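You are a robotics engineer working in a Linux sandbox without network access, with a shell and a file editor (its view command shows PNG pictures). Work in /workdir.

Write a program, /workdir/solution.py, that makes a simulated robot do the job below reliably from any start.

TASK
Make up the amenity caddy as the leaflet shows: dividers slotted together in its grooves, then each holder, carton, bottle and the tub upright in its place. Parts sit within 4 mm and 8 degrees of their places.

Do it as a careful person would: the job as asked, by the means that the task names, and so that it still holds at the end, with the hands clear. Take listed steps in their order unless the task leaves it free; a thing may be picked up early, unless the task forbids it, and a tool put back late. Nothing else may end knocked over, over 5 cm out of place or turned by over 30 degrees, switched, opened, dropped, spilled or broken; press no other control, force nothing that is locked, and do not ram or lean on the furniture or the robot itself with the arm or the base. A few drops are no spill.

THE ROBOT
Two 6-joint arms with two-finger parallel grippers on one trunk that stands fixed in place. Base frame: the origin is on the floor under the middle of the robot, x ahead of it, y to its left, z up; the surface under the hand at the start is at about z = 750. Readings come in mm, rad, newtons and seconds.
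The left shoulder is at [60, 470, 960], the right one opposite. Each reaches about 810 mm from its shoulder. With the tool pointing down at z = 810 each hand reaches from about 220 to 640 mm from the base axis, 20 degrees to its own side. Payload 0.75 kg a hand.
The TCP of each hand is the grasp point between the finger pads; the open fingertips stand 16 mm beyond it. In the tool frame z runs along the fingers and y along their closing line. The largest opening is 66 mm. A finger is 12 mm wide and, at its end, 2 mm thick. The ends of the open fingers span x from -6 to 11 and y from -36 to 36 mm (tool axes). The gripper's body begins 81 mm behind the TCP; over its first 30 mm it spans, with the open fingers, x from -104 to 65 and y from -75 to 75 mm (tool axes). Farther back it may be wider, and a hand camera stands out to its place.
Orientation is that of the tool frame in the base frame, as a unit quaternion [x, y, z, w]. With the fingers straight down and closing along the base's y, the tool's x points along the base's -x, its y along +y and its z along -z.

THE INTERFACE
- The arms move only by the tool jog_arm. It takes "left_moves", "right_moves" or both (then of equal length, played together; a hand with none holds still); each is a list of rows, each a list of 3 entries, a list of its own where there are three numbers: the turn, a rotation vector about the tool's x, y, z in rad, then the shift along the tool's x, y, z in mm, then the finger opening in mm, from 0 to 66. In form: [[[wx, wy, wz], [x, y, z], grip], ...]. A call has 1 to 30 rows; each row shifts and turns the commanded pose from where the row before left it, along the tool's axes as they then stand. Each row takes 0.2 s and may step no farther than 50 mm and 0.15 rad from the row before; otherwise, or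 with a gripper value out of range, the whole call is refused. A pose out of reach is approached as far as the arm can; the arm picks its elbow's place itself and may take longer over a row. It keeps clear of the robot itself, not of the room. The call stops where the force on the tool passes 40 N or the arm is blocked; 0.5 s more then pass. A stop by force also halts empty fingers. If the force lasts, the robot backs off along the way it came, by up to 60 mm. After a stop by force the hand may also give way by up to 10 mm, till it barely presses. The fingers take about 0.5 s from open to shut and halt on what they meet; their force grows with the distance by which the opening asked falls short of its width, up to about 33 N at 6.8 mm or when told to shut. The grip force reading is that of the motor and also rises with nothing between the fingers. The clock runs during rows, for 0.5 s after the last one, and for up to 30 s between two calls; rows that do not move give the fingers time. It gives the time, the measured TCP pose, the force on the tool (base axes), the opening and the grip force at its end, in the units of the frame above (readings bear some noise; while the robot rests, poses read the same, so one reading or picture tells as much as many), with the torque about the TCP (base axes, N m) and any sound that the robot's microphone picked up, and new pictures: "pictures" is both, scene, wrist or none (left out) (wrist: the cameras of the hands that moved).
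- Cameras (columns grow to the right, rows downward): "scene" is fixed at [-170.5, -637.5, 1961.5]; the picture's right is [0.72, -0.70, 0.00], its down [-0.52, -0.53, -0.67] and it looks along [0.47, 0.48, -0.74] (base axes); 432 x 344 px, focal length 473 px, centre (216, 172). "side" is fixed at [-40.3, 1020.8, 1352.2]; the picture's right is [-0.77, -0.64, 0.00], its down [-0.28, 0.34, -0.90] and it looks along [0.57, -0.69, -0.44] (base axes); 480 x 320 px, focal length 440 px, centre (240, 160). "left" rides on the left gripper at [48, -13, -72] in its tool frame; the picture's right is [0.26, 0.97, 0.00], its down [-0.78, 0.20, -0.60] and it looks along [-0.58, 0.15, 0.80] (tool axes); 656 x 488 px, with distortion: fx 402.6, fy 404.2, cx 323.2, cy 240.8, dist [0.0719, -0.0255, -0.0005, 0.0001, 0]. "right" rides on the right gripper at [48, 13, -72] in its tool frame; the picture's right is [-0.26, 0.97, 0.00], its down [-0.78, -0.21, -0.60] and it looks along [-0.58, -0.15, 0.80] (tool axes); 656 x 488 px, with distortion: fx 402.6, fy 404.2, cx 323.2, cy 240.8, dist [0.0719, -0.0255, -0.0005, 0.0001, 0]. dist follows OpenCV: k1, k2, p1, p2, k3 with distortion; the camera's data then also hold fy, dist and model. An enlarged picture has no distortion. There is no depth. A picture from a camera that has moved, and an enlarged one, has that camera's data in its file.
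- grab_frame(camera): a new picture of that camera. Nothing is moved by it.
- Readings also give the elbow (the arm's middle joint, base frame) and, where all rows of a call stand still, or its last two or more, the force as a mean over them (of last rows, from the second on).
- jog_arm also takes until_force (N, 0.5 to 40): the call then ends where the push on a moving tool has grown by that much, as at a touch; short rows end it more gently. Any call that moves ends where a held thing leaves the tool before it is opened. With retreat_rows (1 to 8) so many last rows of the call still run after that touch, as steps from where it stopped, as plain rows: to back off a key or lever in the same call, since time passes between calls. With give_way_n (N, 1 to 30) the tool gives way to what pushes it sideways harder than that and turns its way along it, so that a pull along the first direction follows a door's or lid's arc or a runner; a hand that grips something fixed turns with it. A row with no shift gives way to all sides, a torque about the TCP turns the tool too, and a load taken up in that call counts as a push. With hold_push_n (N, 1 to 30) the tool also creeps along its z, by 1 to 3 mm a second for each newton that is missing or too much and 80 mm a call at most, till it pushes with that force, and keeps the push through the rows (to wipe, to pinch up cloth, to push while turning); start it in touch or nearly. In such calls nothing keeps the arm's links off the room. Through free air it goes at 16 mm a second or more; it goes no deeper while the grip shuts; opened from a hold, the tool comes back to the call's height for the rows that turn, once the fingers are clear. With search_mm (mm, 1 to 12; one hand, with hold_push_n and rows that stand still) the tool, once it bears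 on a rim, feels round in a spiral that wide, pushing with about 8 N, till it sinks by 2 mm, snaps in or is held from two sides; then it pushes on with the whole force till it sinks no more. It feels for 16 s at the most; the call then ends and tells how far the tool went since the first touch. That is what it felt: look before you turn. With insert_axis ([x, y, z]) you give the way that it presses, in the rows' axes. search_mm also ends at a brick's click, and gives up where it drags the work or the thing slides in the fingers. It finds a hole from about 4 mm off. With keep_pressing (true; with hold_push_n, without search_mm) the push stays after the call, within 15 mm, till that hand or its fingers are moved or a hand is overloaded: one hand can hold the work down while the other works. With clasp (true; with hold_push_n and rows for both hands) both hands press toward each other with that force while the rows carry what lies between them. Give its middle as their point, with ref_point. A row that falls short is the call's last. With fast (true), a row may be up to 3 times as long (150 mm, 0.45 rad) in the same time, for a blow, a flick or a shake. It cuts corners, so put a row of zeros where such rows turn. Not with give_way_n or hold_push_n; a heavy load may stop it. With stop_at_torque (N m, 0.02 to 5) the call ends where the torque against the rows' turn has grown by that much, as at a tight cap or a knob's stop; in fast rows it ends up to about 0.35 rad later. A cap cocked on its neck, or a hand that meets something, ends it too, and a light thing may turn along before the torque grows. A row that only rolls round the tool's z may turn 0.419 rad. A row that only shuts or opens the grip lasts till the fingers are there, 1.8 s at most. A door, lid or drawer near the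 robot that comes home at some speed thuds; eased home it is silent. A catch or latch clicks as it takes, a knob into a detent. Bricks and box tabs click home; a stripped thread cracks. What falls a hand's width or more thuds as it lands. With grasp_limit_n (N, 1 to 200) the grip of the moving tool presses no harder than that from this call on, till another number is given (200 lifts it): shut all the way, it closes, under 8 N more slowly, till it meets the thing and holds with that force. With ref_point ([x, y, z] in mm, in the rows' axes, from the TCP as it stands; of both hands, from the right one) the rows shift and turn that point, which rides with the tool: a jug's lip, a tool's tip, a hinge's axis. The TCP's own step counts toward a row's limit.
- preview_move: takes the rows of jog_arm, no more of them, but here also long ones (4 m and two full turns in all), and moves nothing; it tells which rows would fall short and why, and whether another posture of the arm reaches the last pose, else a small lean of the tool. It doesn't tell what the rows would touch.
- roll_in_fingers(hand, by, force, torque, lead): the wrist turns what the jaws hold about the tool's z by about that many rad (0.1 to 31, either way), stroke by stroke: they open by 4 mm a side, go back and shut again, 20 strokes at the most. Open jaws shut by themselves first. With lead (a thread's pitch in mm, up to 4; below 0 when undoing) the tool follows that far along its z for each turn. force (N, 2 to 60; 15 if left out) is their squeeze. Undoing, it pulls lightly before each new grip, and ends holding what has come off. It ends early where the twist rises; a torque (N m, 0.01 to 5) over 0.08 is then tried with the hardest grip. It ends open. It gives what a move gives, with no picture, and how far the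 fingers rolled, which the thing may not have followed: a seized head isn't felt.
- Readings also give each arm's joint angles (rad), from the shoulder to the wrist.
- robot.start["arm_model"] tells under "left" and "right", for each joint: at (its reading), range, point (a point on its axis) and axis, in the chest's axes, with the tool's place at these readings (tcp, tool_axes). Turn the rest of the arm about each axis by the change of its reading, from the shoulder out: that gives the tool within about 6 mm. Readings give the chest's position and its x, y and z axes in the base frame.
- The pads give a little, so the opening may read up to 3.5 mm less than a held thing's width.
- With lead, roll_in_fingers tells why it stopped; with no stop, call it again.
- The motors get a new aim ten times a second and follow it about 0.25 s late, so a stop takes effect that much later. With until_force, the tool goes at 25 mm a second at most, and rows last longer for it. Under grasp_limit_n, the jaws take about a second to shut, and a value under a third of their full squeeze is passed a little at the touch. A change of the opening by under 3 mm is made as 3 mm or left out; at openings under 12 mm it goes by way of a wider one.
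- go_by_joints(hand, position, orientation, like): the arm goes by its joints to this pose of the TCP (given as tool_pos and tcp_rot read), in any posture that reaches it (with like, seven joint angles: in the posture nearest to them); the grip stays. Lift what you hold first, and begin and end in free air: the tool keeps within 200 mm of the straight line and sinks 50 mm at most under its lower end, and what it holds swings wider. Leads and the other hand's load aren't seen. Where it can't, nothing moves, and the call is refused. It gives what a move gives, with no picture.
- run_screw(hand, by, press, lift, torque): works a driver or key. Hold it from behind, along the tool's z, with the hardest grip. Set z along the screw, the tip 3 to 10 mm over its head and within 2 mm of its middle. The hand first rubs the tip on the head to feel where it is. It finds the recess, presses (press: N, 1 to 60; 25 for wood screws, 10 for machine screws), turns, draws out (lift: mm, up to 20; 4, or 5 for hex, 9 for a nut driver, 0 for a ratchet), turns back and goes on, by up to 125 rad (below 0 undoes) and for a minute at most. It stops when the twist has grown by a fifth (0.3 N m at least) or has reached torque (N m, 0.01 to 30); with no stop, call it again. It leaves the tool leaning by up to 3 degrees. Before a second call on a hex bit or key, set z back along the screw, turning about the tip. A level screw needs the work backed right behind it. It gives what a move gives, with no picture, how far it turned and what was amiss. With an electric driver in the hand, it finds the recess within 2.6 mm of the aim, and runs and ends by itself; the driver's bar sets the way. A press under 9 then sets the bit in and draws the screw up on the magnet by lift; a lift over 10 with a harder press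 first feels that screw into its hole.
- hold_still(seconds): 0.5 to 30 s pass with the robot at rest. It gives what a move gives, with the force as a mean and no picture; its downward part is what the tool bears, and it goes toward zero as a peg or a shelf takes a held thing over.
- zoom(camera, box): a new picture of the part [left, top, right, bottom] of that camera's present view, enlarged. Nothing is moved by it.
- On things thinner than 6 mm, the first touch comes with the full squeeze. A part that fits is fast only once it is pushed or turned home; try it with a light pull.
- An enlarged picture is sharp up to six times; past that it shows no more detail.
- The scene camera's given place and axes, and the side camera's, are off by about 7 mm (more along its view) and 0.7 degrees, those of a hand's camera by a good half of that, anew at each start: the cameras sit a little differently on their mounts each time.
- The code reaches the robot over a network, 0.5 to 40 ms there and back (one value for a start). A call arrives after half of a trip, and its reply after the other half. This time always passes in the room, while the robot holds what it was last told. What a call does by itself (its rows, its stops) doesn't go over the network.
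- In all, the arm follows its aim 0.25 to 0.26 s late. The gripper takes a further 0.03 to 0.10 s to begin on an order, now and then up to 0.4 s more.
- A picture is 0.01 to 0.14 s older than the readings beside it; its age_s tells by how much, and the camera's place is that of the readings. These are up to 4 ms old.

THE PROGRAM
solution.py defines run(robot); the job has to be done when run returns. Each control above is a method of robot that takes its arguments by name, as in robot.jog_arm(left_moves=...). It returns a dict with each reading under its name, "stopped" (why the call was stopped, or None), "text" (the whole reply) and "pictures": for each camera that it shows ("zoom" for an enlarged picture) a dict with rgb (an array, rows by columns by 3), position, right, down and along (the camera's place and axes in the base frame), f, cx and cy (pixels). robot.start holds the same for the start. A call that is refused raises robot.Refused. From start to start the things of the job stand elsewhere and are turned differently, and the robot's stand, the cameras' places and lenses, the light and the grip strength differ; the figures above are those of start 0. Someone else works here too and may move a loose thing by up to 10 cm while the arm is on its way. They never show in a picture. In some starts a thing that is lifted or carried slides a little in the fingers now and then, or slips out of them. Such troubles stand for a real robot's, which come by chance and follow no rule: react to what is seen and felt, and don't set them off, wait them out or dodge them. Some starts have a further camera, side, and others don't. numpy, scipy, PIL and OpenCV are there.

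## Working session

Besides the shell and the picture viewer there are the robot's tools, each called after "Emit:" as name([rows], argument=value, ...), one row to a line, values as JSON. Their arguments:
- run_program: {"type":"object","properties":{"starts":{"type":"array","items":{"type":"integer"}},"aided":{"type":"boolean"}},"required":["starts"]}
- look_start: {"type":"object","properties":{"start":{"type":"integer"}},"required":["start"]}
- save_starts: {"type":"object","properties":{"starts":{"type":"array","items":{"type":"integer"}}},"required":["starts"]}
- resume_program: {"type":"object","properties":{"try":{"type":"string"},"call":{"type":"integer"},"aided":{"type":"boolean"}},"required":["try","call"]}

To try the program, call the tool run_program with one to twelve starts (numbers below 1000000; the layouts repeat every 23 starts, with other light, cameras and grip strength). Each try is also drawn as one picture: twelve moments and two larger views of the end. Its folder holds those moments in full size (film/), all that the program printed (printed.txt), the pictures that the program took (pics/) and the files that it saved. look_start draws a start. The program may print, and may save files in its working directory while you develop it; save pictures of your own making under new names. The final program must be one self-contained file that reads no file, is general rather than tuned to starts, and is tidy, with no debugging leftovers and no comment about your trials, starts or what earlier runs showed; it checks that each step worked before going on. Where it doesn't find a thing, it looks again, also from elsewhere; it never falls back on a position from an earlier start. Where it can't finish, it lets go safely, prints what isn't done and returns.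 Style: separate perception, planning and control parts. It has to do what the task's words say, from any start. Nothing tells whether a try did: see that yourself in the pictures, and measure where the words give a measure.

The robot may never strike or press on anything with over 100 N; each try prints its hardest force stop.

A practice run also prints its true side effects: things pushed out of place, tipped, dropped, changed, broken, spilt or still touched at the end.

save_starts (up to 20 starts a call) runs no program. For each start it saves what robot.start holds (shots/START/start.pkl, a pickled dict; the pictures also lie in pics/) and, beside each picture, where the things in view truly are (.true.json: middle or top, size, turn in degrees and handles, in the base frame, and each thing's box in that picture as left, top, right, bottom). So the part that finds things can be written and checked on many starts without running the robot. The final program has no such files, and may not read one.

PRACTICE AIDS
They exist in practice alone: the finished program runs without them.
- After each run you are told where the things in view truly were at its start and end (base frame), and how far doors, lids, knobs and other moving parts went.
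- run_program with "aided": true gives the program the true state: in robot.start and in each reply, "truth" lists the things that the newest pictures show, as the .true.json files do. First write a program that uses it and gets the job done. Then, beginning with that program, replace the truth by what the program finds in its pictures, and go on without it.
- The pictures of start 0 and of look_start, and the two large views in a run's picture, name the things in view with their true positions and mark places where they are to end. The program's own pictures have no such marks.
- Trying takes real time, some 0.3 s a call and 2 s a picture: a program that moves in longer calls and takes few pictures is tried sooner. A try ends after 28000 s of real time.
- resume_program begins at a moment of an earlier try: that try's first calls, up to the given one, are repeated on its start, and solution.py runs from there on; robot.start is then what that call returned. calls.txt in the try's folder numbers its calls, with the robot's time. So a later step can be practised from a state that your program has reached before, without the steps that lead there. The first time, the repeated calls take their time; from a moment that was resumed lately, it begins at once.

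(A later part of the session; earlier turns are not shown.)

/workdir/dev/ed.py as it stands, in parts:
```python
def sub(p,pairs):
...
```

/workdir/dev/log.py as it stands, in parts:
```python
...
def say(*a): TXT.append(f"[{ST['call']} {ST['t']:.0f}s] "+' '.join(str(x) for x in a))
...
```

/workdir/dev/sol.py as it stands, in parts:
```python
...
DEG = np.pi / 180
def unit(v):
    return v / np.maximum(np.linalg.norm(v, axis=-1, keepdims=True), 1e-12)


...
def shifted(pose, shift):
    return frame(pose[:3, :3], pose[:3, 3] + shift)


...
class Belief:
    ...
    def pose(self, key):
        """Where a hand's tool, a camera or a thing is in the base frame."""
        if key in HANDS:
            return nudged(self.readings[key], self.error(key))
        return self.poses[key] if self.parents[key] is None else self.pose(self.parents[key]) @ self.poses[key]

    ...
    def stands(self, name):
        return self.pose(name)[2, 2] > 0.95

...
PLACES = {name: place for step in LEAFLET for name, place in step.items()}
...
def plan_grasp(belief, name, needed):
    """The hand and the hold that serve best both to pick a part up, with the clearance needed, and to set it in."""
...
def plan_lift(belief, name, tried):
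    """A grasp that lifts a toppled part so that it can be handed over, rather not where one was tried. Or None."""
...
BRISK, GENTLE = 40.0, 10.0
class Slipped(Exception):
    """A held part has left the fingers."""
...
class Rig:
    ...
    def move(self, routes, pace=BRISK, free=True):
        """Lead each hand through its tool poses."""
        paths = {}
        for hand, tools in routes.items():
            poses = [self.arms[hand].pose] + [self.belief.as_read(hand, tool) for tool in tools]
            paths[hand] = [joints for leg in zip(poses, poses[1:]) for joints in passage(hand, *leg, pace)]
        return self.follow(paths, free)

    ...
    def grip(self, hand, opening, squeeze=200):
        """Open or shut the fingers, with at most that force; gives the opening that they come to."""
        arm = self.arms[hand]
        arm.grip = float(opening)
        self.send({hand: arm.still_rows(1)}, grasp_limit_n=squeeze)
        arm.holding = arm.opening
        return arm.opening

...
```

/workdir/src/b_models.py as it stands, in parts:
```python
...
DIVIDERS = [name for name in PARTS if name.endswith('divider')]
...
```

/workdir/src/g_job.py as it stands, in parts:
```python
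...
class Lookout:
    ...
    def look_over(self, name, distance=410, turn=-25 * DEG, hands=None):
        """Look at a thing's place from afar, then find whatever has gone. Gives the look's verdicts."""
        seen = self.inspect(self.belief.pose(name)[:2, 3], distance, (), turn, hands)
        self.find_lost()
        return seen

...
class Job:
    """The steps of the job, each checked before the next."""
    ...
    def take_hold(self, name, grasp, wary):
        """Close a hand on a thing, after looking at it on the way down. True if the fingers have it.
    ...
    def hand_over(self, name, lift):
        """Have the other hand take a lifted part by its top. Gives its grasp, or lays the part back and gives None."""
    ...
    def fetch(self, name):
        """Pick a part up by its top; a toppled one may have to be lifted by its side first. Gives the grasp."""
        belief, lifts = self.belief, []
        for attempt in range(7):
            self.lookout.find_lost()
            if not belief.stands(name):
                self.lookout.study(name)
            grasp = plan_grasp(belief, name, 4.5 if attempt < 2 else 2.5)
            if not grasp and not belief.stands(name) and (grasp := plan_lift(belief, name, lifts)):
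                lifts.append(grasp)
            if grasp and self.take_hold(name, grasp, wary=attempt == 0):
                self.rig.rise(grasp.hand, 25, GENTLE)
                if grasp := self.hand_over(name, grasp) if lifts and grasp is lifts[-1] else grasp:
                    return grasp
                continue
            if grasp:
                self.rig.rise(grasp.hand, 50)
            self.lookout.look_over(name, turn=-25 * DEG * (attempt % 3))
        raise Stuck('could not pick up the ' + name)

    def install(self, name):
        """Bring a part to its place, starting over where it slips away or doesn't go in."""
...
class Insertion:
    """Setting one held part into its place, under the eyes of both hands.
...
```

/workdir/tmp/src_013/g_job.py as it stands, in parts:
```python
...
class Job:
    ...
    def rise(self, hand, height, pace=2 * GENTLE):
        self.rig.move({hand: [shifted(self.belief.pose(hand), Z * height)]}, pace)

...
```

```bash
cd /workdir && cat src/f_control.py src/d_belief.py
```

```text
# ======================================================================================
# Control: moving soft arms to exact poses
# ======================================================================================

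JOINT_PLAY, TREMOR = np.array([3.0, 18.0, 8.0, 3.0, 5.0, 3.0]) / 1000, 0.002
ROW_LIMIT, LONGEST_SHIFT, LONGEST_TURN = 30, 48.0, 0.145
BRISK, GENTLE = 40.0, 10.0


class Slipped(Exception):
    """A held part has left the fingers."""


class Arm:
    """One arm as the motors see it.

    Friction holds each joint until its aim is some way ahead. The middle and the half width
    of that dead band are learnt from every free move, and aims are set ahead accordingly.
    """

    def __init__(self, hand, reply):
        self.hand = hand
        self.read(reply)
        self.aim, self.grip, self.holding = self.pose, WIDEST, 0.0
        self.band = np.c_[np.zeros(6), JOINT_PLAY]
        self.doubt = np.array([np.diag([play, 0.3 * play]) ** 2 for play in JOINT_PLAY])
        self.way = np.zeros(6)

    def read(self, reply):
        rotation = Rotation.from_quat(reply[self.hand + '_tcp_rot']).as_matrix()
        self.pose = frame(rotation, reply[self.hand + '_tool_pos'])
        self.joints = joints_for(self.hand, self.pose)
        self.opening = float(reply[self.hand + '_opening'])

    def rows_along(self, path):
        """Rows that lead the joints along a path of joint angles, one row or more for each."""
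        rows, before = [], self.joints
        for joints in path:
            step, before = joints - before, joints
            self.way = np.where(np.abs(step) > 1e-4, np.sign(step), 0)
            rows += self.rows_to(tool_at(self.hand, joints + self.band[:, 0] + self.way * self.band[:, 1]))
        return rows

    def rows_to(self, aim):
        turn, shift = turn_of(self.aim[:3, :3].T @ aim[:3, :3]), aim[:3, 3] - self.aim[:3, 3]
        count = int(max(np.linalg.norm(turn) / LONGEST_TURN, np.linalg.norm(shift) / LONGEST_SHIFT)) + 1
        rows = [[(turn / count).tolist(), (shift @ self.aim[:3, :3] @ spin(turn * index / count) / count).tolist(),
                 self.grip] for index in range(count)]
        self.aim = aim
        return rows

    def still_rows(self, count):
        return [[[0.0] * 3, [0.0] * 3, self.grip]] * count

    def learn(self, travel):
        """After a free move of so many rad, the joints that moved rest at one end of their dead bands."""
        lag = joints_for(self.hand, self.aim) - self.joints
        for joint in np.flatnonzero(self.way):
            drift = JOINT_PLAY[joint] * min(travel + 0.03, 0.6)
            doubt = self.doubt[joint] + np.diag([drift, 0.3 * drift]) ** 2
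            end = np.array([1.0, self.way[joint]])
            gain = doubt @ end / (end @ doubt @ end + TREMOR ** 2)
            self.band[joint] += gain * (lag[joint] - end @ self.band[joint])
            self.doubt[joint] = doubt - np.outer(gain, end @ doubt)
        self.band[:, 1] = np.clip(self.band[:, 1], 0.3 * JOINT_PLAY, 2.5 * JOINT_PLAY)

    def lose_aim(self):
        """A call that was cut short leaves the aim about where the tool is."""
        self.aim, self.way = self.pose, np.zeros(6)
        self.doubt[:, 0, 0] += JOINT_PLAY ** 2


class Rig:
    """The robot as the job uses it: moves to true poses, grips, and looks that keep the belief up to date."""

    def __init__(self, robot):
        self.robot, pictures = robot, robot.start['pictures']
        self.arms = {hand: Arm(hand, robot.start) for hand in HANDS}
        self.gains = {hand: white_balance(pictures[hand]['rgb']) for hand in HANDS}
        self.views = {hand: View(pictures[hand], self.gains[hand]) for hand in HANDS}
        self.belief = Belief({hand: self.arms[hand].pose for hand in HANDS},
                             {hand: self.views[hand].pose for hand in HANDS})
        self.calibrations = dict.fromkeys(HANDS, 0)

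    def note(self, reply):
        for hand, arm in self.arms.items():
            arm.read(reply)
            self.belief.readings[hand], self.belief.openings[hand] = arm.pose, round(2 * arm.opening) / 2

    def send(self, rows, **options):
        """Play each hand's rows. False if the robot stopped them."""
        count = max(map(len, rows.values())) + 1
        rows = {hand: moves + self.arms[hand].still_rows(count - len(moves)) for hand, moves in rows.items()}
        for first in range(0, count, ROW_LIMIT):
            moves = {hand + '_moves': moves[first:first + ROW_LIMIT] for hand, moves in rows.items()}
            reply = self.robot.jog_arm(**moves, **options)
            self.note(reply)
            for hand, arm in self.arms.items():
                halted = reply['stopped'] and (hand in rows or hand + ' hand' in reply['stopped'])
                if halted or hand + ' hand out of reach' in reply['text']:
                    arm.lose_aim()
            if reply['stopped']:
                self.note(self.robot.hold_still(seconds=1))
            self.check_loads()
            if reply['stopped']:
                return False
        return True

    def check_loads(self):
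        for hand, arm in self.arms.items():
            if self.belief.load(hand) and arm.opening < 0.5 * arm.holding:
                raise Slipped(hand)

    def follow(self, paths, free):
        """Lead each hand's joints along a path. free tells that nothing should be in touch at the end."""
        before = {hand: self.arms[hand].joints for hand in paths}
        done = self.send({hand: self.arms[hand].rows_along(path) for hand, path in paths.items()})
        for hand in paths if done and free else ():
            self.arms[hand].learn(np.abs(self.arms[hand].joints - before[hand]).max())
        return done

    def move(self, routes, pace=BRISK, free=True):
        """Lead each hand through its tool poses."""
        paths = {}
        for hand, tools in routes.items():
            poses = [self.arms[hand].pose] + [self.belief.as_read(hand, tool) for tool in tools]
            paths[hand] = [joints for leg in zip(poses, poses[1:]) for joints in passage(hand, *leg, pace)]
        return self.follow(paths, free)

    def stir(self, hand, tool, radius):
        """Sink to a pose and circle there, so that an edge that bears on a rim slides off it."""
        start, goal = self.arms[hand].pose, self.belief.as_read(hand, tool)
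        sinking = [nudged(start, twist_between(start, goal) * share) for share in (0.3, 0.6, 0.85, 1)]
        angles = np.arange(1, 17) * np.pi / 4
        circling = [shifted(goal, radius * min(0.4 + angle / 12, 1) * spin(Z * angle)[:, 0]) for angle in angles]
        return self.follow({hand: [joints_for(hand, pose) for pose in sinking + circling + [goal]]}, free=False)

    def travel(self, hand, goal, steps=3):
        """Take a hand over the top of everything to a goal, or with 2 steps to a place above it."""
        if not self.belief.load(other_hand(hand)) and not passes_other_arm(self.belief, hand, goal):
            self.rest(other_hand(hand))
        return any(self.move({hand: route(self.belief, hand, goal)[:steps]}) for _ in range(2))

    def rest(self, *hands):
        """Take hands out of the way."""
        away = [hand for hand in hands if np.linalg.norm(self.miss(hand, RESTS[hand])) > 40]
        if away:
            self.move({hand: route(self.belief, hand, RESTS[hand]) for hand in away})

    def rise(self, hand, height, pace=2 * GENTLE):
        self.move({hand: [shifted(self.belief.pose(hand), Z * height)]}, pace)

    def miss(self, hand, tool):
        return self.belief.pose(hand)[:3, 3] - tool[:3, 3]

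    def settle(self, hand, tool, tolerance, tries=3):
        """Go to a pose nearby and correct until the tool rests within the tolerance of it."""
        for _ in range(tries):
            if np.linalg.norm(self.miss(hand, tool) * (1, 1, 0.5)) > tolerance:
                self.move({hand: [tool]}, GENTLE)

    def drag(self, hand, tool):
        """Move something heavy along the table, making up for how far the soft arm lags."""
        self.move({hand: [tool]}, 1.5 * GENTLE, free=False)
        lag = self.miss(hand, tool) * (1, 1, 0)
        self.move({hand: [shifted(tool, -unit(lag) * min(np.linalg.norm(lag), 15))]}, GENTLE, free=False)
        self.relax(hand)

    def relax(self, hand):
        """Stop pushing on whatever the hand touches."""
        self.follow({hand: [self.arms[hand].joints]}, free=False)

    def grip(self, hand, opening, squeeze=200):
        """Open or shut the fingers, with at most that force; gives the opening that they come to."""
        arm = self.arms[hand]
        arm.grip = float(opening)
        self.send({hand: arm.still_rows(1)}, grasp_limit_n=squeeze)
        arm.holding = arm.opening
        return arm.opening

    def look(self, hand, wanted=()):
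        """Take a picture and check the things in it. Gives for each whether it is where it was thought to be."""
        belief = self.belief
        view = self.views[hand] = View(self.robot.grab_frame(camera=hand)['pictures'][hand], self.gains[hand])
        belief.sway(hand)
        if self.calibrations[hand] < 4 and belief.openings[hand] > WIDEST - 3:
            self.calibrations[hand] += bool(belief.observe(view, hand, hand, SURE_FIT))
        return belief.review(view, hand, wanted)


# ======================================================================================
# Perception, part 2: what all pictures tell together
# ======================================================================================

ARM_BIAS, ARM_SWAY, CAMERA_MOUNT = spread(2.5 * DEG, 6), spread(0.7 * DEG, 2.5), spread(0.35 * DEG, 4)
SWAY_LENGTH = 300.0
STANDING = spread(np.array([0.2, 0.2, 4]) * DEG, (7, 7, 0.3))
TOPPLED = spread(np.array([20, 4, 5]) * DEG, 7)
NUDGED = spread(np.array([0.3, 0.3, 1.5]) * DEG, (2, 2, 0.5))
SWIVELLED, SLID = spread(np.array([0.7, 3.5, 0.7]) * DEG, (1.5, 0.3, 1.5)), spread(0, (2.5, 0.2, 2.5))
END_FOR_END, HALF_TURNS = upright((0, 0, 0), np.pi), np.pi * np.array([0 * Z, Z, X, Y])
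SURE_FIT, GOOD_FIT, POOR_FIT, ENOUGH_EDGES = 0.78, 0.55, 0.4, 14


class Belief:
    """A Kalman filter over the things' poses, the cameras' mounts and the errors of the arms' readings.

    Each pose is kept in the frame of its parent: the base (None), a hand or another thing. An
    arm's error is a fixed bias plus a sway that changes as the arm moves.
    """

    def __init__(self, readings, cameras):
        keys = [(hand, kind) for hand in HANDS for kind in ('bias', 'sway', 'camera')] + list(THINGS)
        self.slots = {key: slice(6 * index, 6 * index + 6) for index, key in enumerate(keys)}
        self.covariance = np.zeros((6 * len(keys), 6 * len(keys)))
        self.poses, self.parents, self.errors, self.facing = {}, {}, {}, {}
        self.readings, self.swayed_at = dict(readings), dict(readings)
        self.openings = dict.fromkeys(HANDS, WIDEST)
        for hand in HANDS:
            self.put((hand, 'camera'), inverse(readings[hand]) @ cameras[hand], CAMERA_MOUNT, hand)
            for kind, doubt in (('bias', ARM_BIAS), ('sway', ARM_SWAY)):
                self.errors[hand, kind] = np.zeros(6)
                self.loosen((hand, kind), doubt)

    def put(self, key, pose, doubt, parent=None):
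        self.poses[key], self.parents[key] = pose, parent
        self.covariance[self.slots[key]] = self.covariance[:, self.slots[key]] = 0
        self.loosen(key, doubt)

    def forget(self, name):
        self.poses.pop(name, None)
        self.facing.pop(name, None)

    def loosen(self, key, doubt):
        self.covariance[self.slots[key], self.slots[key]] += doubt

    def sway(self, hand):
        """Let an arm's error change by as much as the way since its last picture allows."""
        moved = twist_between(self.swayed_at[hand], self.readings[hand])
        kept = np.exp(-(moved[3:] @ moved[3:] + 400 ** 2 * moved[:3] @ moved[:3]) / SWAY_LENGTH ** 2)
        slot = self.slots[hand, 'sway']
        self.errors[hand, 'sway'] *= kept
        self.covariance[slot] *= kept
        self.covariance[:, slot] *= kept
        self.loosen((hand, 'sway'), ARM_SWAY * (1 - kept ** 2) + spread(0.05 * DEG, 0.15))
        self.swayed_at[hand] = self.readings[hand]

    def error(self, hand):
        return self.errors[hand, 'bias'] + self.errors[hand, 'sway']

    def as_read(self, hand, tool):
        """The reading at which the tool truly has this pose."""
        return nudged(tool, -self.error(hand))

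    def pose(self, key):
        """Where a hand's tool, a camera or a thing is in the base frame."""
        if key in HANDS:
            return nudged(self.readings[key], self.error(key))
        return self.poses[key] if self.parents[key] is None else self.pose(self.parents[key]) @ self.poses[key]

    def slopes(self, key):
        """How that pose's twist follows from the filter's state."""
        slopes = np.zeros((6, len(self.covariance)))
        if key in HANDS:
            slopes[:, self.slots[key, 'bias']] = slopes[:, self.slots[key, 'sway']] = np.eye(6)
        elif self.parents[key] is None:
            slopes[:, self.slots[key]] = np.eye(6)
        else:
            parent = self.pose(self.parents[key])
            slopes = lever(self.pose(key)[:3, 3] - parent[:3, 3]) @ self.slopes(self.parents[key])
            slopes[:, self.slots[key]] = np.kron(np.eye(2), parent[:3, :3])
        return slopes

    def slopes_from(self, key, observer):
        return self.slopes(key) - lever(self.pose(key)[:3, 3] - self.pose(observer)[:3, 3]) @ self.slopes(observer)

    def doubt_from(self, key, observer):
        slopes = self.slopes_from(key, observer)
        return slopes @ self.covariance @ slopes.T

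    def knows(self, key):
        return key is None or key in HANDS or key in self.poses and self.knows(self.parents[key])

    def known(self):
        return [name for name in THINGS if self.knows(name)]

    def loose(self):
        """The known things that stand by themselves."""
        return [name for name in self.known() if self.parents[name] is None]

    def stands(self, name):
        return self.pose(name)[2, 2] > 0.95

    def load(self, hand):
        return next((name for name in self.known() if self.parents[name] == hand), None)

    def play(self, name):
        """How a thing may move when it is touched, in its parent's axes. A held one swivels between the pads."""
        if self.parents[name] not in HANDS:
            return NUDGED
        to_foot = lever(self.poses[name][:3, 3] - PAD)
        return to_foot @ SWIVELLED @ to_foot.T

    def body(self, key):
        if key in HANDS:
            return Body(fingertips_shape(self.openings[key]), 'black', self.pose(key), 0)
        return Body(*THINGS[key], self.pose(key), 0)

    def bodies(self, but=()):
        return [self.body(name) for name in self.known() if name not in but]

    def veil(self, hand, tool=None):
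        """A gripper as something that hides things."""
        pose = self.pose(hand) if tool is None else tool
        return Body(gripper_shape(round(self.openings[hand])), 'black', pose, 2)

    def surroundings(self, name):
        """What may hide a thing or lie behind it. Until the trays are found, a part is taken to stand on one."""
        if name in HANDS:
            return []
        bodies = self.bodies(but=[name]) + [self.veil(hand) for hand in HANDS] + [PLATFORM]
        if name in PARTS and not self.knows(TRAY_OF[name]):
            bodies.append(Body(TRAY_GROUND, 'brown', upright((*self.pose(name)[:2, 3], TABLE)), 0))
        return bodies

    def shown(self, view, name):
        """Whether a thing's middle lies well inside a picture and near enough to be measured."""
        middle = carry(self.pose(name), THINGS[name][0].centre)
        return view.shows(view.project(middle), 25) and 0 < (middle - view.eye) @ view.pose[:3, 2] < 600

    def sight(self, view, hand, key, slack, turned=False):
        """Fit a thing to a picture, allowing it that slack (in its parent's axes) beyond the filter's doubt."""
        view.pose, body = self.pose((hand, 'camera')), self.body(key)
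        body = body._replace(pose=body.pose @ END_FOR_END) if turned else body
        slack = in_axes(self.pose(self.parents[key]), slack) if self.parents.get(key) else slack
        return locate(view, body, self.surroundings(key), self.doubt_from(key, (hand, 'camera')) + slack)

    def absorb(self, hand, key, sighting, slack):
        """Correct everything by a sighting. One that the filter can't explain means that the thing has moved."""
        information, slopes = sighting.information, self.slopes_from(key, (hand, 'camera'))
        for moved in (False, True):
            weight = np.linalg.solve(np.eye(6) + information @ slopes @ self.covariance @ slopes.T, information)
            if moved or key in HANDS or sighting.twist @ weight @ sighting.twist < 30:
                break
            self.loosen(key, 2 * slack)
        gain = self.covariance @ slopes.T @ weight
        change = gain @ sighting.twist
        self.covariance -= gain @ slopes @ self.covariance
        self.covariance = (self.covariance + self.covariance.T) / 2
        for other, slot in self.slots.items():
            if other in self.errors:
                self.errors[other] += change[slot]
            elif other in self.poses:
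                self.poses[other] = nudged(self.poses[other], change[slot])

    def observe(self, view, hand, key, least=GOOD_FIT, widening=1):
        """Look for a known thing near its place: True if it is there, False if not, None if the view can't tell."""
        slack = np.zeros((6, 6)) if key in HANDS else self.play(key) * widening ** 2
        sighting = self.sight(view, hand, key, slack)
        if sighting is None or sighting.count < ENOUGH_EDGES * (1 + (widening > 1)):
            return None
        if sighting.quality < least:
            return False if sighting.quality < POOR_FIT else None
        if key not in HANDS:
            self.loosen(key, self.play(key) / 400)
        self.absorb(hand, key, sighting, slack)
        return True

    def review(self, view, hand, wanted):
        """Observe all that a picture shows. Sure fits go first, so that a doubtful one can't mislead the rest."""
        view.pose = self.pose((hand, 'camera'))
        names = [name for name in dict.fromkeys([*wanted, *THINGS])
                 if self.knows(name) and (name in wanted or self.shown(view, name))]
        seen = {name: self.observe(view, hand, name, SURE_FIT) for name in names}
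        seen = {name: seen[name] or self.observe(view, hand, name) for name in names}
        return {name: seen[name] or name in wanted and self.observe(view, hand, name, 0.7, 4) or seen[name]
                for name in names}

    def reconsider(self, view, hand, name):
        """Some things fit nearly as well slid along themselves, end for end or, once toppled, upside down."""
        along = np.r_[0, 0, 0, self.poses[name][:3, 0]] * THINGS[name][0].size[0] / 10
        slack = np.outer(along, along) + spread(0.2 * DEG, 0.3)
        for turned in (False, True) if name in DIVIDERS else ():
            fit, body = self.sight(view, hand, name, slack, turned), self.body(name)
            if fit and fit.quality > GOOD_FIT and np.linalg.norm(fit.twist[3:]) > 6:
                slid = body._replace(pose=nudged(body.pose @ (END_FOR_END if turned else np.eye(4)), fit.twist))
                if preference(view, slid, body, self.surroundings(name)) > 20:
                    self.loosen(name, slack)
                    self.absorb(hand, name, fit, slack)
                    self.facing.pop(name, None)
        view.pose, body = self.pose((hand, 'camera')), self.body(name)
        turns = [body.shape.turned(turn) for turn in HALF_TURNS[:2 if self.stands(name) else 4]]
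        evidence = self.facing.get(name, np.zeros(4))
        for index, turn in enumerate(turns[1:], 1):
            evidence[index] += preference(view, body._replace(pose=body.pose @ turn), body, self.surroundings(name))
        best = evidence[:len(turns)].argmax()
        self.poses[name], self.facing[name] = self.poses[name] @ turns[best], evidence[np.arange(4) ^ best]

    def retilt(self, looks, name):
        """One picture shows a toppled plate alike at two tilts. Take the one that suits all these looks.

        A look is a view and the thing's surroundings in it.
        """
        body, doubt = self.body(name), spread(2 * DEG, 4)

        def support(pose):
            sightings = [locate(view, body._replace(pose=pose), others, doubt) for view, others in looks]
            return sum(sighting.quality for sighting in sightings if sighting)

        tilts = [body.pose @ body.shape.turned(X * angle) for angle in np.arange(-72, 73, 8) * DEG]
        self.put(name, max(tilts, key=support), 4 * doubt)

    def covers(self, names, place):
        """Whether a place on the table lies within the outline of one of these things."""
        return any((np.abs(carry(inverse(body.pose), place)) < body.shape.extent)[:2].all()
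                   for body in map(self.body, filter(self.knows, names)))

    def candidates(self, view, name, shape):
        """Poses at which a picture's colours suggest that a thing may stand, if it looks like that shape."""
        veils = [self.veil(hand) for hand in HANDS] + [PLATFORM] + (self.bodies(but=TRAYS) if name in TRAYS else [])
        others = self.bodies(but=TRAYS if name in PARTS else PARTS)
        stock = [self.pose(part)[:3, 3] for part in self.known() if TRAY_OF.get(part) == name]
        two_ended = shape.period > np.pi or shape is not THINGS[name][0]
        yaws = (0, np.pi / 2) if name in TRAYS else (0, np.pi) if two_ended else (0,)
        for place in likely_places(view, shape, THINGS[name][1], TABLE + TRAY_FLOOR * (name in PARTS), veils):
            if overlaps(shape, place, others) or stock and np.linalg.norm(np.mean(stock, axis=0) - place[:3, 3]) > 110:
                continue
            if name in PARTS and all(map(self.knows, TRAYS)):
                place[2, 3] = TABLE + TRAY_FLOOR * self.covers(TRAYS, place[:3, 3])
            yield from (place @ upright((0, 0, 0), yaw) for yaw in yaws)

    def best_fit(self, view, hand, name, guesses):
        """Of some guesses (a pose and its doubt) the one that fits a picture best: the fit, its sighting, the guess."""
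        best = 0, None, None
        for guess in guesses:
            self.put(name, *guess)
            sighting = self.sight(view, hand, name, NUDGED) if self.shown(view, name) else None
            if sighting and sighting.count >= ENOUGH_EDGES * (2 if name in PARTS else 5) and sighting.quality > best[0]:
                best = sighting.quality, sighting, guess
            if best[0] > 0.93:
                break
        self.forget(name)
        return best

    def search(self, view, hand, name, may_have_fallen=False):
        """Look for a thing all over a picture. True if it is found."""
        view.pose, shape = self.pose((hand, 'camera')), THINGS[name][0]
        places, doubt = list(self.candidates(view, name, shape)), STANDING * (1 if name in PARTS else 4)
        quality, sighting, guess = self.best_fit(view, hand, name, [(place, doubt) for place in places])
        if may_have_fallen and name in RIGHTABLE and quality < 0.88:
            guesses = [(place @ lying, in_axes(place, TOPPLED))
                       for box, lying in ways_to_lie(shape) for place in self.candidates(view, name, box)]
            guesses += [(place, in_axes(place, TOPPLED)) for place in places if name in DIVIDERS]
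            fallen = self.best_fit(view, hand, name, guesses)
            if fallen[0] > max(quality + 0.05, 0.7):
                quality, sighting, guess = fallen
        if quality < (0.62 if name in PARTS else 0.7):
            return False
        self.put(name, guess[0], guess[1] + spread((0, 0, 30 * DEG * (shape.period > 0)), (200, 200, 0)))
        self.absorb(hand, name, sighting, NUDGED)
        if shape.period > np.pi or not self.stands(name):
            self.reconsider(view, hand, name)
        return True


def overlaps(shape, pose, bodies):
    """Whether a thing at this pose would share its room with one of the bodies."""
    probes = carry(pose, shape.centre + np.outer([-0.3, 0, 0.3], X * shape.size[0]))
    return any(body.shape.distance(carry(inverse(body.pose), probes)).min() < 4 for body in bodies)
```

```bash
cd /workdir && cat src/a_head.py src/b_models.py; cat dev/log.py dev/x5.py dev/x4.py
```

```text
"""Make up the amenity caddy as its leaflet shows.

The caddy is drawn to where both arms reach it, filled in the leaflet's order and slid back.
One hand carries each part while the other hand's camera watches it go in.

Parts of this file: geometry, models, perception, planning, control, job.
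Units are mm, rad and s. A pose is a 4 x 4 matrix; a twist is a small turn about a
thing's origin followed by a shift, both along the base's axes.
"""
import contextlib
import functools
import itertools
from collections import Counter, namedtuple

import cv2
import numpy as np
from scipy.linalg import block_diag
from scipy.ndimage import gaussian_filter1d, maximum_filter1d
from scipy.spatial import ConvexHull
from scipy.spatial.transform import Rotation


# ======================================================================================
# Geometry
# ======================================================================================

X, Y, Z = np.eye(3)
DEG = np.pi / 180


def unit(v):
    return v / np.maximum(np.linalg.norm(v, axis=-1, keepdims=True), 1e-12)


def skew(v):
    return np.array([[0, -v[2], v[1]], [v[2], 0, -v[0]], [-v[1], v[0], 0]], float)


def spin(turn):
    """Rotation matrix of a rotation vector."""
    return cv2.Rodrigues(np.asarray(turn, float))[0]


def turn_of(rotation):
    return Rotation.from_matrix(rotation).as_rotvec()


def frame(rotation=np.eye(3), place=(0, 0, 0)):
    pose = np.eye(4)
    pose[:3, :3], pose[:3, 3] = rotation, place
    return pose


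def upright(place, yaw=0.0):
    return frame(spin(Z * yaw), place)


def inverse(pose):
    return frame(pose[:3, :3].T, -pose[:3, :3].T @ pose[:3, 3])


def carry(pose, points):
    """Points of a thing's own frame in the frame that its pose is given in."""
    return np.asarray(points, float) @ pose[:3, :3].T + pose[:3, 3]


def shifted(pose, shift):
    return frame(pose[:3, :3], pose[:3, 3] + shift)


def nudged(pose, twist):
    return frame(spin(twist[:3]) @ pose[:3, :3], pose[:3, 3] + twist[3:])


def twist_between(start, end):
    return np.r_[turn_of(end[:3, :3] @ start[:3, :3].T), end[:3, 3] - start[:3, 3]]


def lever(offset):
    """Turns a twist about one point into the same motion about a point offset from it."""
    matrix = np.eye(6)
    matrix[3:, :3] = -skew(offset)
    return matrix


def yaw_of(pose):
    return np.arctan2(pose[1, 0], pose[0, 0])


def wrapped(angle, period=2 * np.pi):
    return (angle + period / 2) % period - period / 2


def squared(pose):
    """An upright pose turned to lie along the base's axes."""
    return upright(pose[:3, 3], yaw_of(pose) - wrapped(yaw_of(pose), np.pi / 2))


def spread(turn, shift):
    """Covariance of a twist from its standard deviations (numbers or triples)."""
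    return np.diag(np.r_[np.broadcast_to(turn, 3), np.broadcast_to(shift, 3)].astype(float) ** 2)


def in_axes(pose, covariance):
    """A covariance that is given in a pose's own axes, in the axes of its parent."""
    axes = np.kron(np.eye(2), pose[:3, :3])
    return axes @ covariance @ axes.T


class Solid:
    """A convex piece of a thing; it may have a paint of its own."""

    def __init__(self, corners, paint=None):
        self.corners = np.array(corners, float)
        planes = np.unique(ConvexHull(self.corners).equations.round(7), axis=0)
        self.normals, self.offsets = planes[:, :3], planes[:, 3]
        self.paint = paint

    def distance(self, points):
        """About how far the points lie outside; below zero inside."""
        return (points @ self.normals.T + self.offsets).max(-1)

    def hit(self, eye, rays, grown=0.0):
        """How far along each ray the solid begins (inf for a miss), and at which face."""
        slope = rays @ self.normals.T
        slope[np.abs(slope) < 1e-9] = 1e-9
        reach = (grown - self.offsets - self.normals @ eye) / slope
        entries = np.where(slope < 0, reach, -np.inf)
        enter, leave = entries.max(1), np.where(slope > 0, reach, np.inf).min(1)
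        return np.where((enter < leave) & (leave > 0), enter, np.inf), entries.argmax(1)


def block(xs, ys, zs, paint=None):
    return Solid(list(itertools.product(xs, ys, zs)), paint)


def circle(radius, z, x=0.0, count=24):
    angles = np.arange(count) * 2 * np.pi / count
    return np.c_[x + radius * np.cos(angles), radius * np.sin(angles), np.full(count, z)]


def drum(radius, bottom, top, x=0.0, paint=None):
    return Solid(np.r_[circle(radius, bottom, x), circle(radius, top, x)], paint)


def rectangle(length, width, z):
    return np.array([[-length, -width, 2 * z], [length, -width, 2 * z],
                     [length, width, 2 * z], [-length, width, 2 * z]]) / 2


def loop_lines(polygon):
    return list(zip(polygon, np.roll(polygon, -1, axis=0)))


def prism_lines(polygon, depth):
    polygon = np.array(polygon, float)
    return loop_lines(polygon) + loop_lines(polygon + depth) + list(zip(polygon, polygon + depth))


# ======================================================================================
# Models: the things, the leaflet's plan and the robot
# ======================================================================================

TABLE, PLATFORM_EDGE, PLATFORM_TOP = 750.0, 170.0, 833.0
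TRAY_FLOOR = 5.0
CADDY_SIZE, CADDY_WALL, CADDY_FLOOR = (252.0, 116.0, 44.0), 10.0, 10.0
GROOVE_WIDTH, GROOVE_DEPTH = 5.0, 4.0
LONG_GROOVE, SHORT_GROOVES = -9.5, (-29.5, 58.5)
BORES, BORE_RADIUS, BORE_FLOOR = (-19.5, 19.5), 16.25, 6.0


class Shape:
    """How a thing looks. Its origin is the middle of its foot, x its length and z its height.

    lines are straight edges, rings are (radius, z, x) and flanks are (radius, bottom, top) of
    round sides. period is the yaw after which it looks the same, 0 for a round thing. give is
    how far its sides may be dented in a grip.
    """

    def __init__(self, size, solids, lines=(), rings=(), flanks=(), period=np.pi, give=0.0):
        self.size, self.give = np.array(size, float), give
        self.solids, self.rings, self.flanks, self.period = solids, rings, flanks, period
        self.lines = np.array(lines, float).reshape(-1, 2, 3)
        self.corners = np.concatenate([solid.corners for solid in solids])
        self.hull, self.foot = Solid(self.corners), self.corners[self.corners[:, 2] < 0.1]
        self.centre, self.extent = (self.corners.min(0) + self.corners.max(0)) / 2, np.ptp(self.corners, axis=0) / 2
        self.radius = np.linalg.norm(self.corners - self.centre, axis=1).max()

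    def distance(self, points):
        return np.min([solid.distance(points) for solid in self.solids], axis=0)

    def turned(self, turn):
        """The pose after a turn about its middle."""
        return frame(spin(turn), self.centre - spin(turn) @ self.centre)


def box_shape(length, width, height, give=0.0):
    solid = block((-length / 2, length / 2), (-width / 2, width / 2), (0, height))
    return Shape((length, width, height), [solid], prism_lines(rectangle(length, width, 0), Z * height), give=give)


def ways_to_lie(shape):
    """For each side that a thing may fall on: the box that it then fills, and its pose in that box's frame."""
    for axis in (X, Y) if shape.period else (Y,):
        size = np.abs(spin(axis * np.pi / 2) @ shape.size)
        if size[2] < 2 * size[:2].min():
            yield box_shape(*size), shifted(shape.turned(axis * np.pi / 2), Z * size[2] / 2 - shape.centre)


def basin_solids(length, width, height, wall, floor, floor_paint=None):
    x, y = length / 2, width / 2
    return ([block((-x, x), (-y, y), (0, floor), floor_paint)]
            + [block((-x, x), (s * y, s * (y - wall)), (0, height)) for s in (-1, 1)]
            + [block((s * x, s * (x - wall)), (-y, y), (0, height)) for s in (-1, 1)])


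def notched(start, end, places, width, depth):
    """The corners along a side from start to (not with) end, with notches at these distances."""
    start, along = np.array(start, float), unit(np.subtract(end, start))
    corners = [start]
    for place in sorted(places):
        first, last = start + along * (place - width / 2), start + along * (place + width / 2)
        corners += [first, first + depth, last + depth, last]
    return corners


def caddy_shape():
    length, width, height = CADDY_SIZE
    inner = rectangle(length - 2 * CADDY_WALL, width - 2 * CADDY_WALL, CADDY_FLOOR)
    x, y = inner[2, :2]
    sides = [([x + g for g in SHORT_GROOVES], -Y), ([y + LONG_GROOVE], X),
             ([x - g for g in SHORT_GROOVES], Y), ([y - LONG_GROOVE], -X)]
    cavity = [corner for (start, end), (places, way) in zip(loop_lines(inner), sides)
              for corner in notched(start, end, places, GROOVE_WIDTH, way * GROOVE_DEPTH)]
    lines = prism_lines(rectangle(length, width, 0), Z * height) + prism_lines(cavity, Z * (height - CADDY_FLOOR))
    solids, tall = basin_solids(*CADDY_SIZE, CADDY_WALL, CADDY_FLOOR, 'floor'), (CADDY_FLOOR, height + 0.02)
    wide, deep = np.array([-0.5, 0.5]) * GROOVE_WIDTH, np.array([-0.02, GROOVE_DEPTH])
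    for side in (-1, 1):
        solids.append(block(side * (x + deep), LONG_GROOVE + wide, tall, 'groove'))
        solids += [block(place + wide, side * (y + deep), tall, 'groove') for place in SHORT_GROOVES]
    solids.append(block((-47, 47), (-width / 2 - 0.02, -width / 2), (12, 32), 'label'))
    lines += loop_lines(np.array([(u, -width / 2, z) for u, z in ((-47, 12), (47, 12), (47, 32), (-47, 32))]))
    return Shape(CADDY_SIZE, solids, lines, period=2 * np.pi)


def tray_shape(length, width):
    lines = prism_lines(rectangle(length, width, 0), Z * 11)
    return Shape((length, width, 11), basin_solids(length, width, 11, 4, TRAY_FLOOR), lines)


def divider_shape(length, top_slots=(), foot_slots=()):
    x, height = length / 2, 34.0
    face = (notched((-x, -2, 0), (x, -2, 0), [x + s for s in foot_slots], GROOVE_WIDTH, Z * 17) + [(x, -2, 0)]
            + notched((x, -2, height), (-x, -2, height), [x - s for s in top_slots], GROOVE_WIDTH, -Z * 17)
            + [(-x, -2, height)])
    cuts = [-x] + [s + side * GROOVE_WIDTH / 2 for s in (*top_slots, *foot_slots) for side in (-1, 1)] + [x]
    solids = [block(xs, (-2, 2), (0, height)) for xs in zip(cuts[::2], cuts[1::2])]
    solids.append(block((-x, x), (-2, 2), (0, 17) if top_slots else (17, height)))
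    return Shape((length, 4, height), solids, prism_lines(face, Y * 4), period=2 * np.pi)


def holder_shape():
    shape = box_shape(81, 53, 48)
    shape.solids += [drum(BORE_RADIUS, 47.9, 48.02, x, 'bore') for x in BORES]
    shape.rings = [(BORE_RADIUS, 48.03, x) for x in BORES]
    return shape


def bottle_shape():
    body = Solid(np.r_[circle(15.5, 0), circle(15.5, 73), circle(12.5, 77)])
    return Shape((31, 31, 95), [body, drum(12.5, 77, 95)], rings=[(15.5, 0, 0), (15.5, 73, 0), (12.5, 95, 0)],
                 flanks=[(15.5, 3, 71), (12.5, 79, 94)], period=0, give=0.3)


def tub_shape():
    body = Solid(np.r_[circle(25.4, 0), circle(25.9, 1.5), circle(25.9, 72.5), circle(25.5, 73.6)], 'gloss')
    return Shape((52, 52, 74), [body, drum(25.95, 42, 58.5)], flanks=[(25.95, 2, 72)], period=0, give=0.6,
                 rings=[(25.6, 0.5, 0), (25.95, 42, 0), (25.95, 58.5, 0), (25.5, 73.6, 0)])


CADDY, HOLDER, BOTTLE, TUB = caddy_shape(), holder_shape(), bottle_shape(), tub_shape()
LONG_DIVIDER = divider_shape(239, top_slots=SHORT_GROOVES)
SHORT_DIVIDER = divider_shape(103, foot_slots=[LONG_GROOVE])
LARGE_CARTON, SMALL_CARTON = box_shape(80, 32, 68, give=0.3), box_shape(52, 32, 62, give=0.3)

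# name: (shape, paint)
THINGS = {
    'caddy': (CADDY, 'grey'),
    'fittings tray': (tray_shape(280, 230), 'brown'),
    'toiletries tray': (tray_shape(250, 230), 'brown'),
    'long divider': (LONG_DIVIDER, 'wood'),
    'first short divider': (SHORT_DIVIDER, 'wood'),
    'second short divider': (SHORT_DIVIDER, 'wood'),
    'first holder': (HOLDER, 'wood'),
    'second holder': (HOLDER, 'wood'),
    'tub': (TUB, 'teal'),
    'dental kit': (LARGE_CARTON, 'blue'),
    'shower cap': (LARGE_CARTON, 'yellow'),
    'soap': (SMALL_CARTON, 'purple'),
    'shampoo': (BOTTLE, 'orange'),
    'conditioner': (BOTTLE, 'white'),
    'shower gel': (BOTTLE, 'green'),
    'lotion': (BOTTLE, 'pink'),
}
TRAYS = ['fittings tray', 'toiletries tray']
PARTS = [name for name in THINGS if name not in ['caddy'] + TRAYS]
DIVIDERS = [name for name in PARTS if name.endswith('divider')]
# Only the parts whose outline tells their top from their foot can be set upright again after a fall.
RIGHTABLE = DIVIDERS + [name for name in PARTS if THINGS[name][0] in (HOLDER, BOTTLE)]
TRAY_OF = {name: TRAYS[THINGS[name][1] != 'wood'] for name in PARTS}
TRAY_GROUND = box_shape(300, 300, TRAY_FLOOR)

# A shape at a pose. One that is grown by some mm is only known roughly: it hides things but has no edges to match.
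Body = namedtuple('Body', 'shape paint pose grown')
PLATFORM = Body(box_shape(500, 1400, PLATFORM_TOP - TABLE), 'black', upright((PLATFORM_EDGE - 250, 0, TABLE)), 6)

HANDS, SIDES = ('left', 'right'), {'left': 1, 'right': -1}
SHOULDERS = {'left': np.array([60.0, 470.0, 960.0]), 'right': np.array([60.0, -470.0, 960.0])}
UPPER_ARM, FOREARM, HAND_LENGTH, ELBOW_KINK = 305.94, 300.0, 199.7, 0.1974
WIDEST = 66.0
FINGERTIP, PAD = np.array([3.1, 0.0, 16.0]), np.array([3.1, 0.0, 9.0])
CAMERA_PLACES = {'left': np.array([48.0, -13.0, -72.0]), 'right': np.array([48.0, 13.0, -72.0])}


def other_hand(hand):
    return HANDS[hand == 'left']


def finger_corners(side, opening, sections):
    """Sections of a finger are rows of z, x from, x to, inner y and outer y, with y from the pad's face."""
    return np.array([(x, side * (opening / 2 + y), z) for z, x0, x1, y0, y1 in sections
                     for x in (x0, x1) for y in (y0, y1)])


@functools.lru_cache(None)
def fingertips_shape(opening):
    """The outline of the fingers' ends as the hand's own camera sees it, in the tool frame."""
    fingers = [finger_corners(side, opening, [(16, -2, 8.25, 0.1, 0.3), (-4, -8.8, 12.45, 1.9, 8.7)])
               for side in (-1, 1)]
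    lines = [(corners[i], 0.2 * corners[i] + 0.8 * corners[j]) for corners in fingers
             for i, j in ((0, 4), (3, 7), (0, 2), (2, 0))]
    return Shape((0, 0, 0), [Solid(corners) for corners in fingers], lines)


@functools.lru_cache(None)
def gripper_shape(opening):
    """The gripper in its tool frame: fingers, rail, camera mounts and wrist."""
    sections = [(16, -2, 8.3, 0, 2), (-34, -21, 22, 4, 24.5), (-48, -28, 26, 4, 26), (-76, -20, 20, 6, 28)]
    solids = [Solid(finger_corners(side, opening, sections)) for side in (-1, 1)]
    solids += [block((-28, 28), (-76, 76), (-112, -76)), block((28, 66), (-24, 24), (-102, -78)),
               block((-106, -28), (-26, 26), (-150, -84)), block((-36, 36), (-36, 36), (-225, -112))]
    lines = [pair for solid in solids for pair in itertools.combinations(solid.corners, 2)]
    return Shape((170, 152, 0), solids, lines)


def arm_links(hand, joints):
    """The elbow, the wrist and the tool's pose at these joint angles."""
    waist, shoulder, elbow, forearm, wrist, roll = joints
    plane = spin(Z * waist)
    lower = plane @ spin(Y * (shoulder + elbow))
    rotation = lower @ spin(Z * forearm) @ spin(Y * wrist) @ spin(Z * roll)
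    elbow_place = SHOULDERS[hand] + (plane @ spin(Y * (shoulder + ELBOW_KINK)))[:, 2] * UPPER_ARM
    wrist_place = elbow_place + lower[:, 2] * FOREARM
    return elbow_place, wrist_place, frame(rotation, wrist_place + rotation[:, 2] * HAND_LENGTH)


def tool_at(hand, joints):
    return arm_links(hand, joints)[2]


def stretch(hand, tool):
    """From the shoulder to the wrist."""
    return tool[:3, 3] - tool[:3, 2] * HAND_LENGTH - SHOULDERS[hand]


def joints_for(hand, tool):
    """Joint angles for a tool pose, elbow up; for a pose too far off, those of the stretched arm."""
    wrist = stretch(hand, tool)
    span = min(np.linalg.norm(wrist), UPPER_ARM + FOREARM - 0.5)
    waist, slope = np.arctan2(wrist[1], wrist[0]), np.arctan2(np.hypot(*wrist[:2]), wrist[2])
    upper = slope - np.arccos(min((UPPER_ARM ** 2 + span ** 2 - FOREARM ** 2) / (2 * UPPER_ARM * span), 1))
    lower = slope + np.arccos(min((FOREARM ** 2 + span ** 2 - UPPER_ARM ** 2) / (2 * FOREARM * span), 1))
    turn = (spin(Z * waist) @ spin(Y * lower)).T @ tool[:3, :3]
    return np.array([waist, upper - ELBOW_KINK, lower - upper + ELBOW_KINK, np.arctan2(turn[1, 2], turn[0, 2]),
                     np.arccos(np.clip(turn[2, 2], -1, 1)), np.arctan2(turn[2, 1], -turn[2, 0])])


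def tool_rotation(heading, lean=0.0, bank=0.0):
    """Fingers down with the camera looking along the heading, then leaning that way, then banked sideways."""
    return spin(Z * heading) @ spin(-Y * lean) @ spin(X * bank) @ np.diag([-1.0, 1.0, -1.0])

# ---------------- dev logging ----------------
import pickle, time, copy, traceback, sys
np.set_printoptions(precision=1, suppress=True, linewidth=200)
LOG=[]; TXT=[]; ST=dict(call=0,t=0,pic=0,last={},F={})
def say(*a): TXT.append(f"[{ST['call']} {ST['t']:.0f}s] "+' '.join(str(x) for x in a))
class Spy:
    def __init__(s,robot): s._r=robot; s.start=robot.start; s.Refused=robot.Refused
    def __getattr__(s,k):
        f=getattr(s._r,k)
        def g(**kw):
            r=f(**kw); ST['call']+=1; ST['t']=r.get('time_s',ST['t']); ST['reply']=r
            if r.get('stopped'): say('STOPPED',r['stopped'])
            if r.get('pictures'): ST['pic']+=1
            x=[l for l in r['text'].split('\n') if l and not l.startswith(('time_s','left_','right_','chest','left joints allow','right joints allow'))]
            if x and k!='grab_frame': say('TEXT',' | '.join(x)[:300])
            LOG.append(('call',ST['call'],k,kw,{a:b for a,b in r.items() if a not in('pictures','text')}))
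            return r
        return g
def wrap(cls,name,before=None,after=None):
    f=getattr(cls,name)
    def g(self,*a,**k):
        if before: before(self,*a,**k)
        r=f(self,*a,**k)
        if after: after(self,r,*a,**k)
        return r
    setattr(cls,name,g)
def short(n): return n if n in HANDS else ''.join(w[:2] for w in n.split()) if ' ' in n else n[:5]
def snap(b):
    c=copy.copy(b); d={k:copy.deepcopy(v) for k,v in c.__dict__.items()}; d['covariance']=d['covariance'].astype('f4'); return d
def _sight(b,r,view,hand,key,*a,**k): ST['sight']=r
wrap(Belief,'sight',after=_sight)
def _obs(b,r,view,hand,key,least=0,wide=1):
    s=ST['sight']
    if wide>1 and not r: return
    ST['last'][key]=f"{short(key)}{'W' if wide>1 else '+' if r else '?' if r is None else '!'}"+(f"{s.quality*100:.0f}/{s.count:.0f}" if s else '')+(f"~{np.linalg.norm(s.twist[3:]):.0f}" if r and np.linalg.norm(s.twist[3:])>2 else '')
wrap(Belief,'observe',after=_obs)
def _lk0(rig,hand,*a): ST['last']={}; ST['pre']=snap(rig.belief)
def _lk(rig,r,hand,*a):
    say('look',hand[0],' '.join(ST['last'].values())); LOG.append(('look',ST['call'],hand,ST['pre'],snap(rig.belief),rig.gains[hand]))
wrap(Rig,'look',_lk0,_lk)
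def _se(b,r,view,hand,name,**k):
    say('search',short(name),r,*((b.pose(name)[:3,3],f"{yaw_of(b.pose(name))/DEG:.0f}",f"t{np.degrees(np.arccos(np.clip(b.pose(name)[2,2],-1,1))):.0f}",b.facing.get(name,"")) if r else ()))
wrap(Belief,'search',after=_se)
def _mv(rig,r,routes,pace=0,free=True):
    for h,t in routes.items():
        m=twist_between(t[-1],rig.belief.pose(h))
        say(' mv',h[0],t[-1][:3,3],'miss',m[3:],m[:3]/DEG,'F',np.array(ST['reply'][h+'_force']),'' if free else 'C')
wrap(Rig,'move',after=_mv)
wrap(Rig,'stir',after=lambda rig,r,h,t,rad: say(' stir',h[0],f'{rad:.1f}','miss',rig.miss(h,t),'F',np.array(ST['reply'][h+'_force'])))
wrap(Rig,'grip',after=lambda rig,r,h,o,*a: say(' grip',h[0],o,'->',r,ST['reply'][h+'_grasp_force']))
def rel(b,name):
    par,seat=PLACES[name]; p=inverse(b.pose(par)@seat)@b.pose(name); per=THINGS[name][0].period
    z=p[:3,2]; d=b.doubt_from(name,par)
    return f"{p[:3,3]} tilt {np.array([-z[1],z[0]])/DEG} yaw {wrapped(yaw_of(p),per)/DEG if per else 0:.2f} sd {np.sqrt(np.diag(d)[3:]).round(2).tolist()}"
wrap(Insertion,'watch',after=lambda j,r,*a,**k: say('  rel',short(j.name),'+'.join(map(short,sorted(r))),rel(j.belief,j.name),f"h {j.heights().min():.1f}..{j.heights().max():.1f}"))
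for _c,_skip in ((Job,('__init__','caddy_follows')),(Lookout,('__init__','find_lost','look_over')),(Insertion,('__init__','above','tool','heights','watch','run','workable'))):
    for _n in [k for k,v in _c.__dict__.items() if callable(v) and k not in _skip]:
        wrap(_c,_n,(lambda n: lambda j,*a,**k: say('##',n,*[x for x in a if isinstance(x,(str,int,list)) or isinstance(x,np.ndarray) and x.ndim==1]))(_n),
             (lambda n: lambda j,r,*a,**k: r is False and say('#FAILED',n))(_n))
_run=run
def run(robot):
    t=time.time()
    try: _run(Spy(robot))
    except BaseException: say(traceback.format_exc()); print(traceback.format_exc()[-1500:])
    print(f"calls {ST['call']} pics {ST['pic']} sim {ST['t']:.0f}s real {time.time()-t:.0f}s cpu {time.process_time():.0f}s")
    open('log.txt','w').write('\n'.join(TXT)+'\n'); pickle.dump(LOG,open('log.pkl','wb'))
# drop parts and photograph them
def _drops(robot):
    job=Job(robot); rig,belief,lk=job.rig,job.belief,job.lookout
    lk.survey()
    rng=np.random.default_rng(int(abs(robot.start['left_tool_pos'][0]*10+robot.start['right_tool_pos'][1]*7)))
    names=[rng.choice(DIVIDERS),rng.choice(['first holder','second holder']),'tub',*rng.choice(['shampoo','conditioner','shower gel','lotion'],2,replace=False),rng.choice(DIVIDERS)]
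    for name in dict.fromkeys(map(str,names)):
        try:
            if not belief.knows(name): continue
            g=job.fetch(name); h=g.hand
            goal=shifted(belief.pose(h),unit((np.array([300,0,0])-belief.pose(h)[:3,3])*(1,1,0))*rng.uniform(0,30)+Z*rng.uniform(25,75))
            rig.move({h:[shifted(belief.pose(h),Z*(goal[2,3]-belief.pose(h)[2,3])),goal]})
            spot=belief.pose(name)[:3,3]; say('DROP',name,spot)
            belief.forget(name); lk.last_seen.pop(name,None); rig.grip(h,g.width+4); rig.rise(h,40)
            for turn,d in ((0,500),(-25,450),(20,350)):
                lk.inspect(spot,d,(),turn*DEG); lk.last_seen={n:v for n,v in lk.last_seen.items() if belief.knows(n)}
        except (Stuck,Slipped) as e: say('ERR',e)
    rig.rest(*HANDS)
_run=_drops
# force one put_down for every part
_once=set(); _r=Insertion.run
def _run_ins(self):
    if self.name not in _once:
        _once.add(self.name); return False
    return _r(self)
Insertion.run=_run_ins
```

```bash
cd /workdir && cat dev/ed.py && cat > dev/x6.py <<'EOF'
# drop some parts once after lifting, in a shortened job
_once=set(); _r=Insertion.run; _rng=[None]
DROP=DIVIDERS+['shampoo','conditioner']
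for _n in ['second holder','tub','soap','shower cap','dental kit','shower gel','lotion']: PLACES.pop(_n)
def _run_ins(self):
    rig,belief,h,name=self.rig,self.belief,self.hand,self.name
    if _rng[0] is None: _rng[0]=np.random.default_rng(int(abs(rig.robot.start['left_tool_pos'][0]*10+rig.robot.start['right_tool_pos'][1]*7)))
    rng=_rng[0]
    if name in DROP and name not in _once:
        _once.add(name)
        if rng.uniform()<(0.5 if name in DIVIDERS else 1):
            goal=shifted(belief.pose(h),unit((np.array([300,0,0])-belief.pose(h)[:3,3])*(1,1,0))*rng.uniform(0,30)+Z*rng.uniform(25,75))
            rig.move({h:[shifted(belief.pose(h),Z*(goal[2,3]-belief.pose(h)[2,3])),goal]})
            say('DROP',name,belief.pose(name)[:3,3]); print('DROP',name)
            rig.grip(h,self.grasp.width+4); raise Slipped(h)
    return _r(self)
Insertion.run=_run_ins
Job.push_caddy_back=lambda *a: None
EOF
python3 - <<'EOF'
import sys; sys.path.insert(0,'dev')
from ed import sub
sub('g_job.py',[("""            grasp = plan_grasp(belief, name, 4.5 if attempt < 2 else 2.5)
            if not grasp and not belief.stands(name) and (grasp := plan_lift(belief, name, lifts)):
                lifts.append(grasp)
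            if grasp and self.take_hold(name, grasp, wary=attempt == 0):
                self.rig.rise(grasp.hand, 25, GENTLE)
                if grasp := self.hand_over(name, grasp) if lifts and grasp is lifts[-1] else grasp:
                    return grasp
                continue
            if grasp:
                self.rig.rise(grasp.hand, 50)
            self.lookout.look_over(name, turn=-25 * DEG * (attempt % 3))
""","""            grasp = plan_grasp(belief, name, 4.5 if attempt < 2 else 2.5)
            if by_its_side := not grasp and not belief.stands(name):
                grasp = plan_lift(belief, name, lifts)
                lifts += [grasp] if grasp else []
            if grasp and self.take_hold(name, grasp, wary=attempt == 0):
                self.rig.rise(grasp.hand, 25, GENTLE)
                grasp = self.hand_over(name, grasp) if by_its_side else grasp
                if grasp:
                    return grasp
                continue
            if grasp:
                self.rig.rise(grasp.hand, 50)
            self.lookout.look_over(name, turn=-25 * DEG * (attempt % 3))
""")])
EOF
./build.sh dev/log.py dev/x6.py && python3 -c "import solution"
```

```text
def sub(p,pairs):
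    p='/workdir/src/'+p if '/' not in p else p
    s=open(p).read()
    for a,b in pairs:
        if isinstance(a,tuple):
            i=s.index(a[0]); j=s.index(a[1],i) if a[1] else len(s); s=s[:i]+b+s[j:]
        else:
            assert s.count(a)==1,(p,a,s.count(a)); s=s.replace(a,b)
    open(p,'w').write(s)
```

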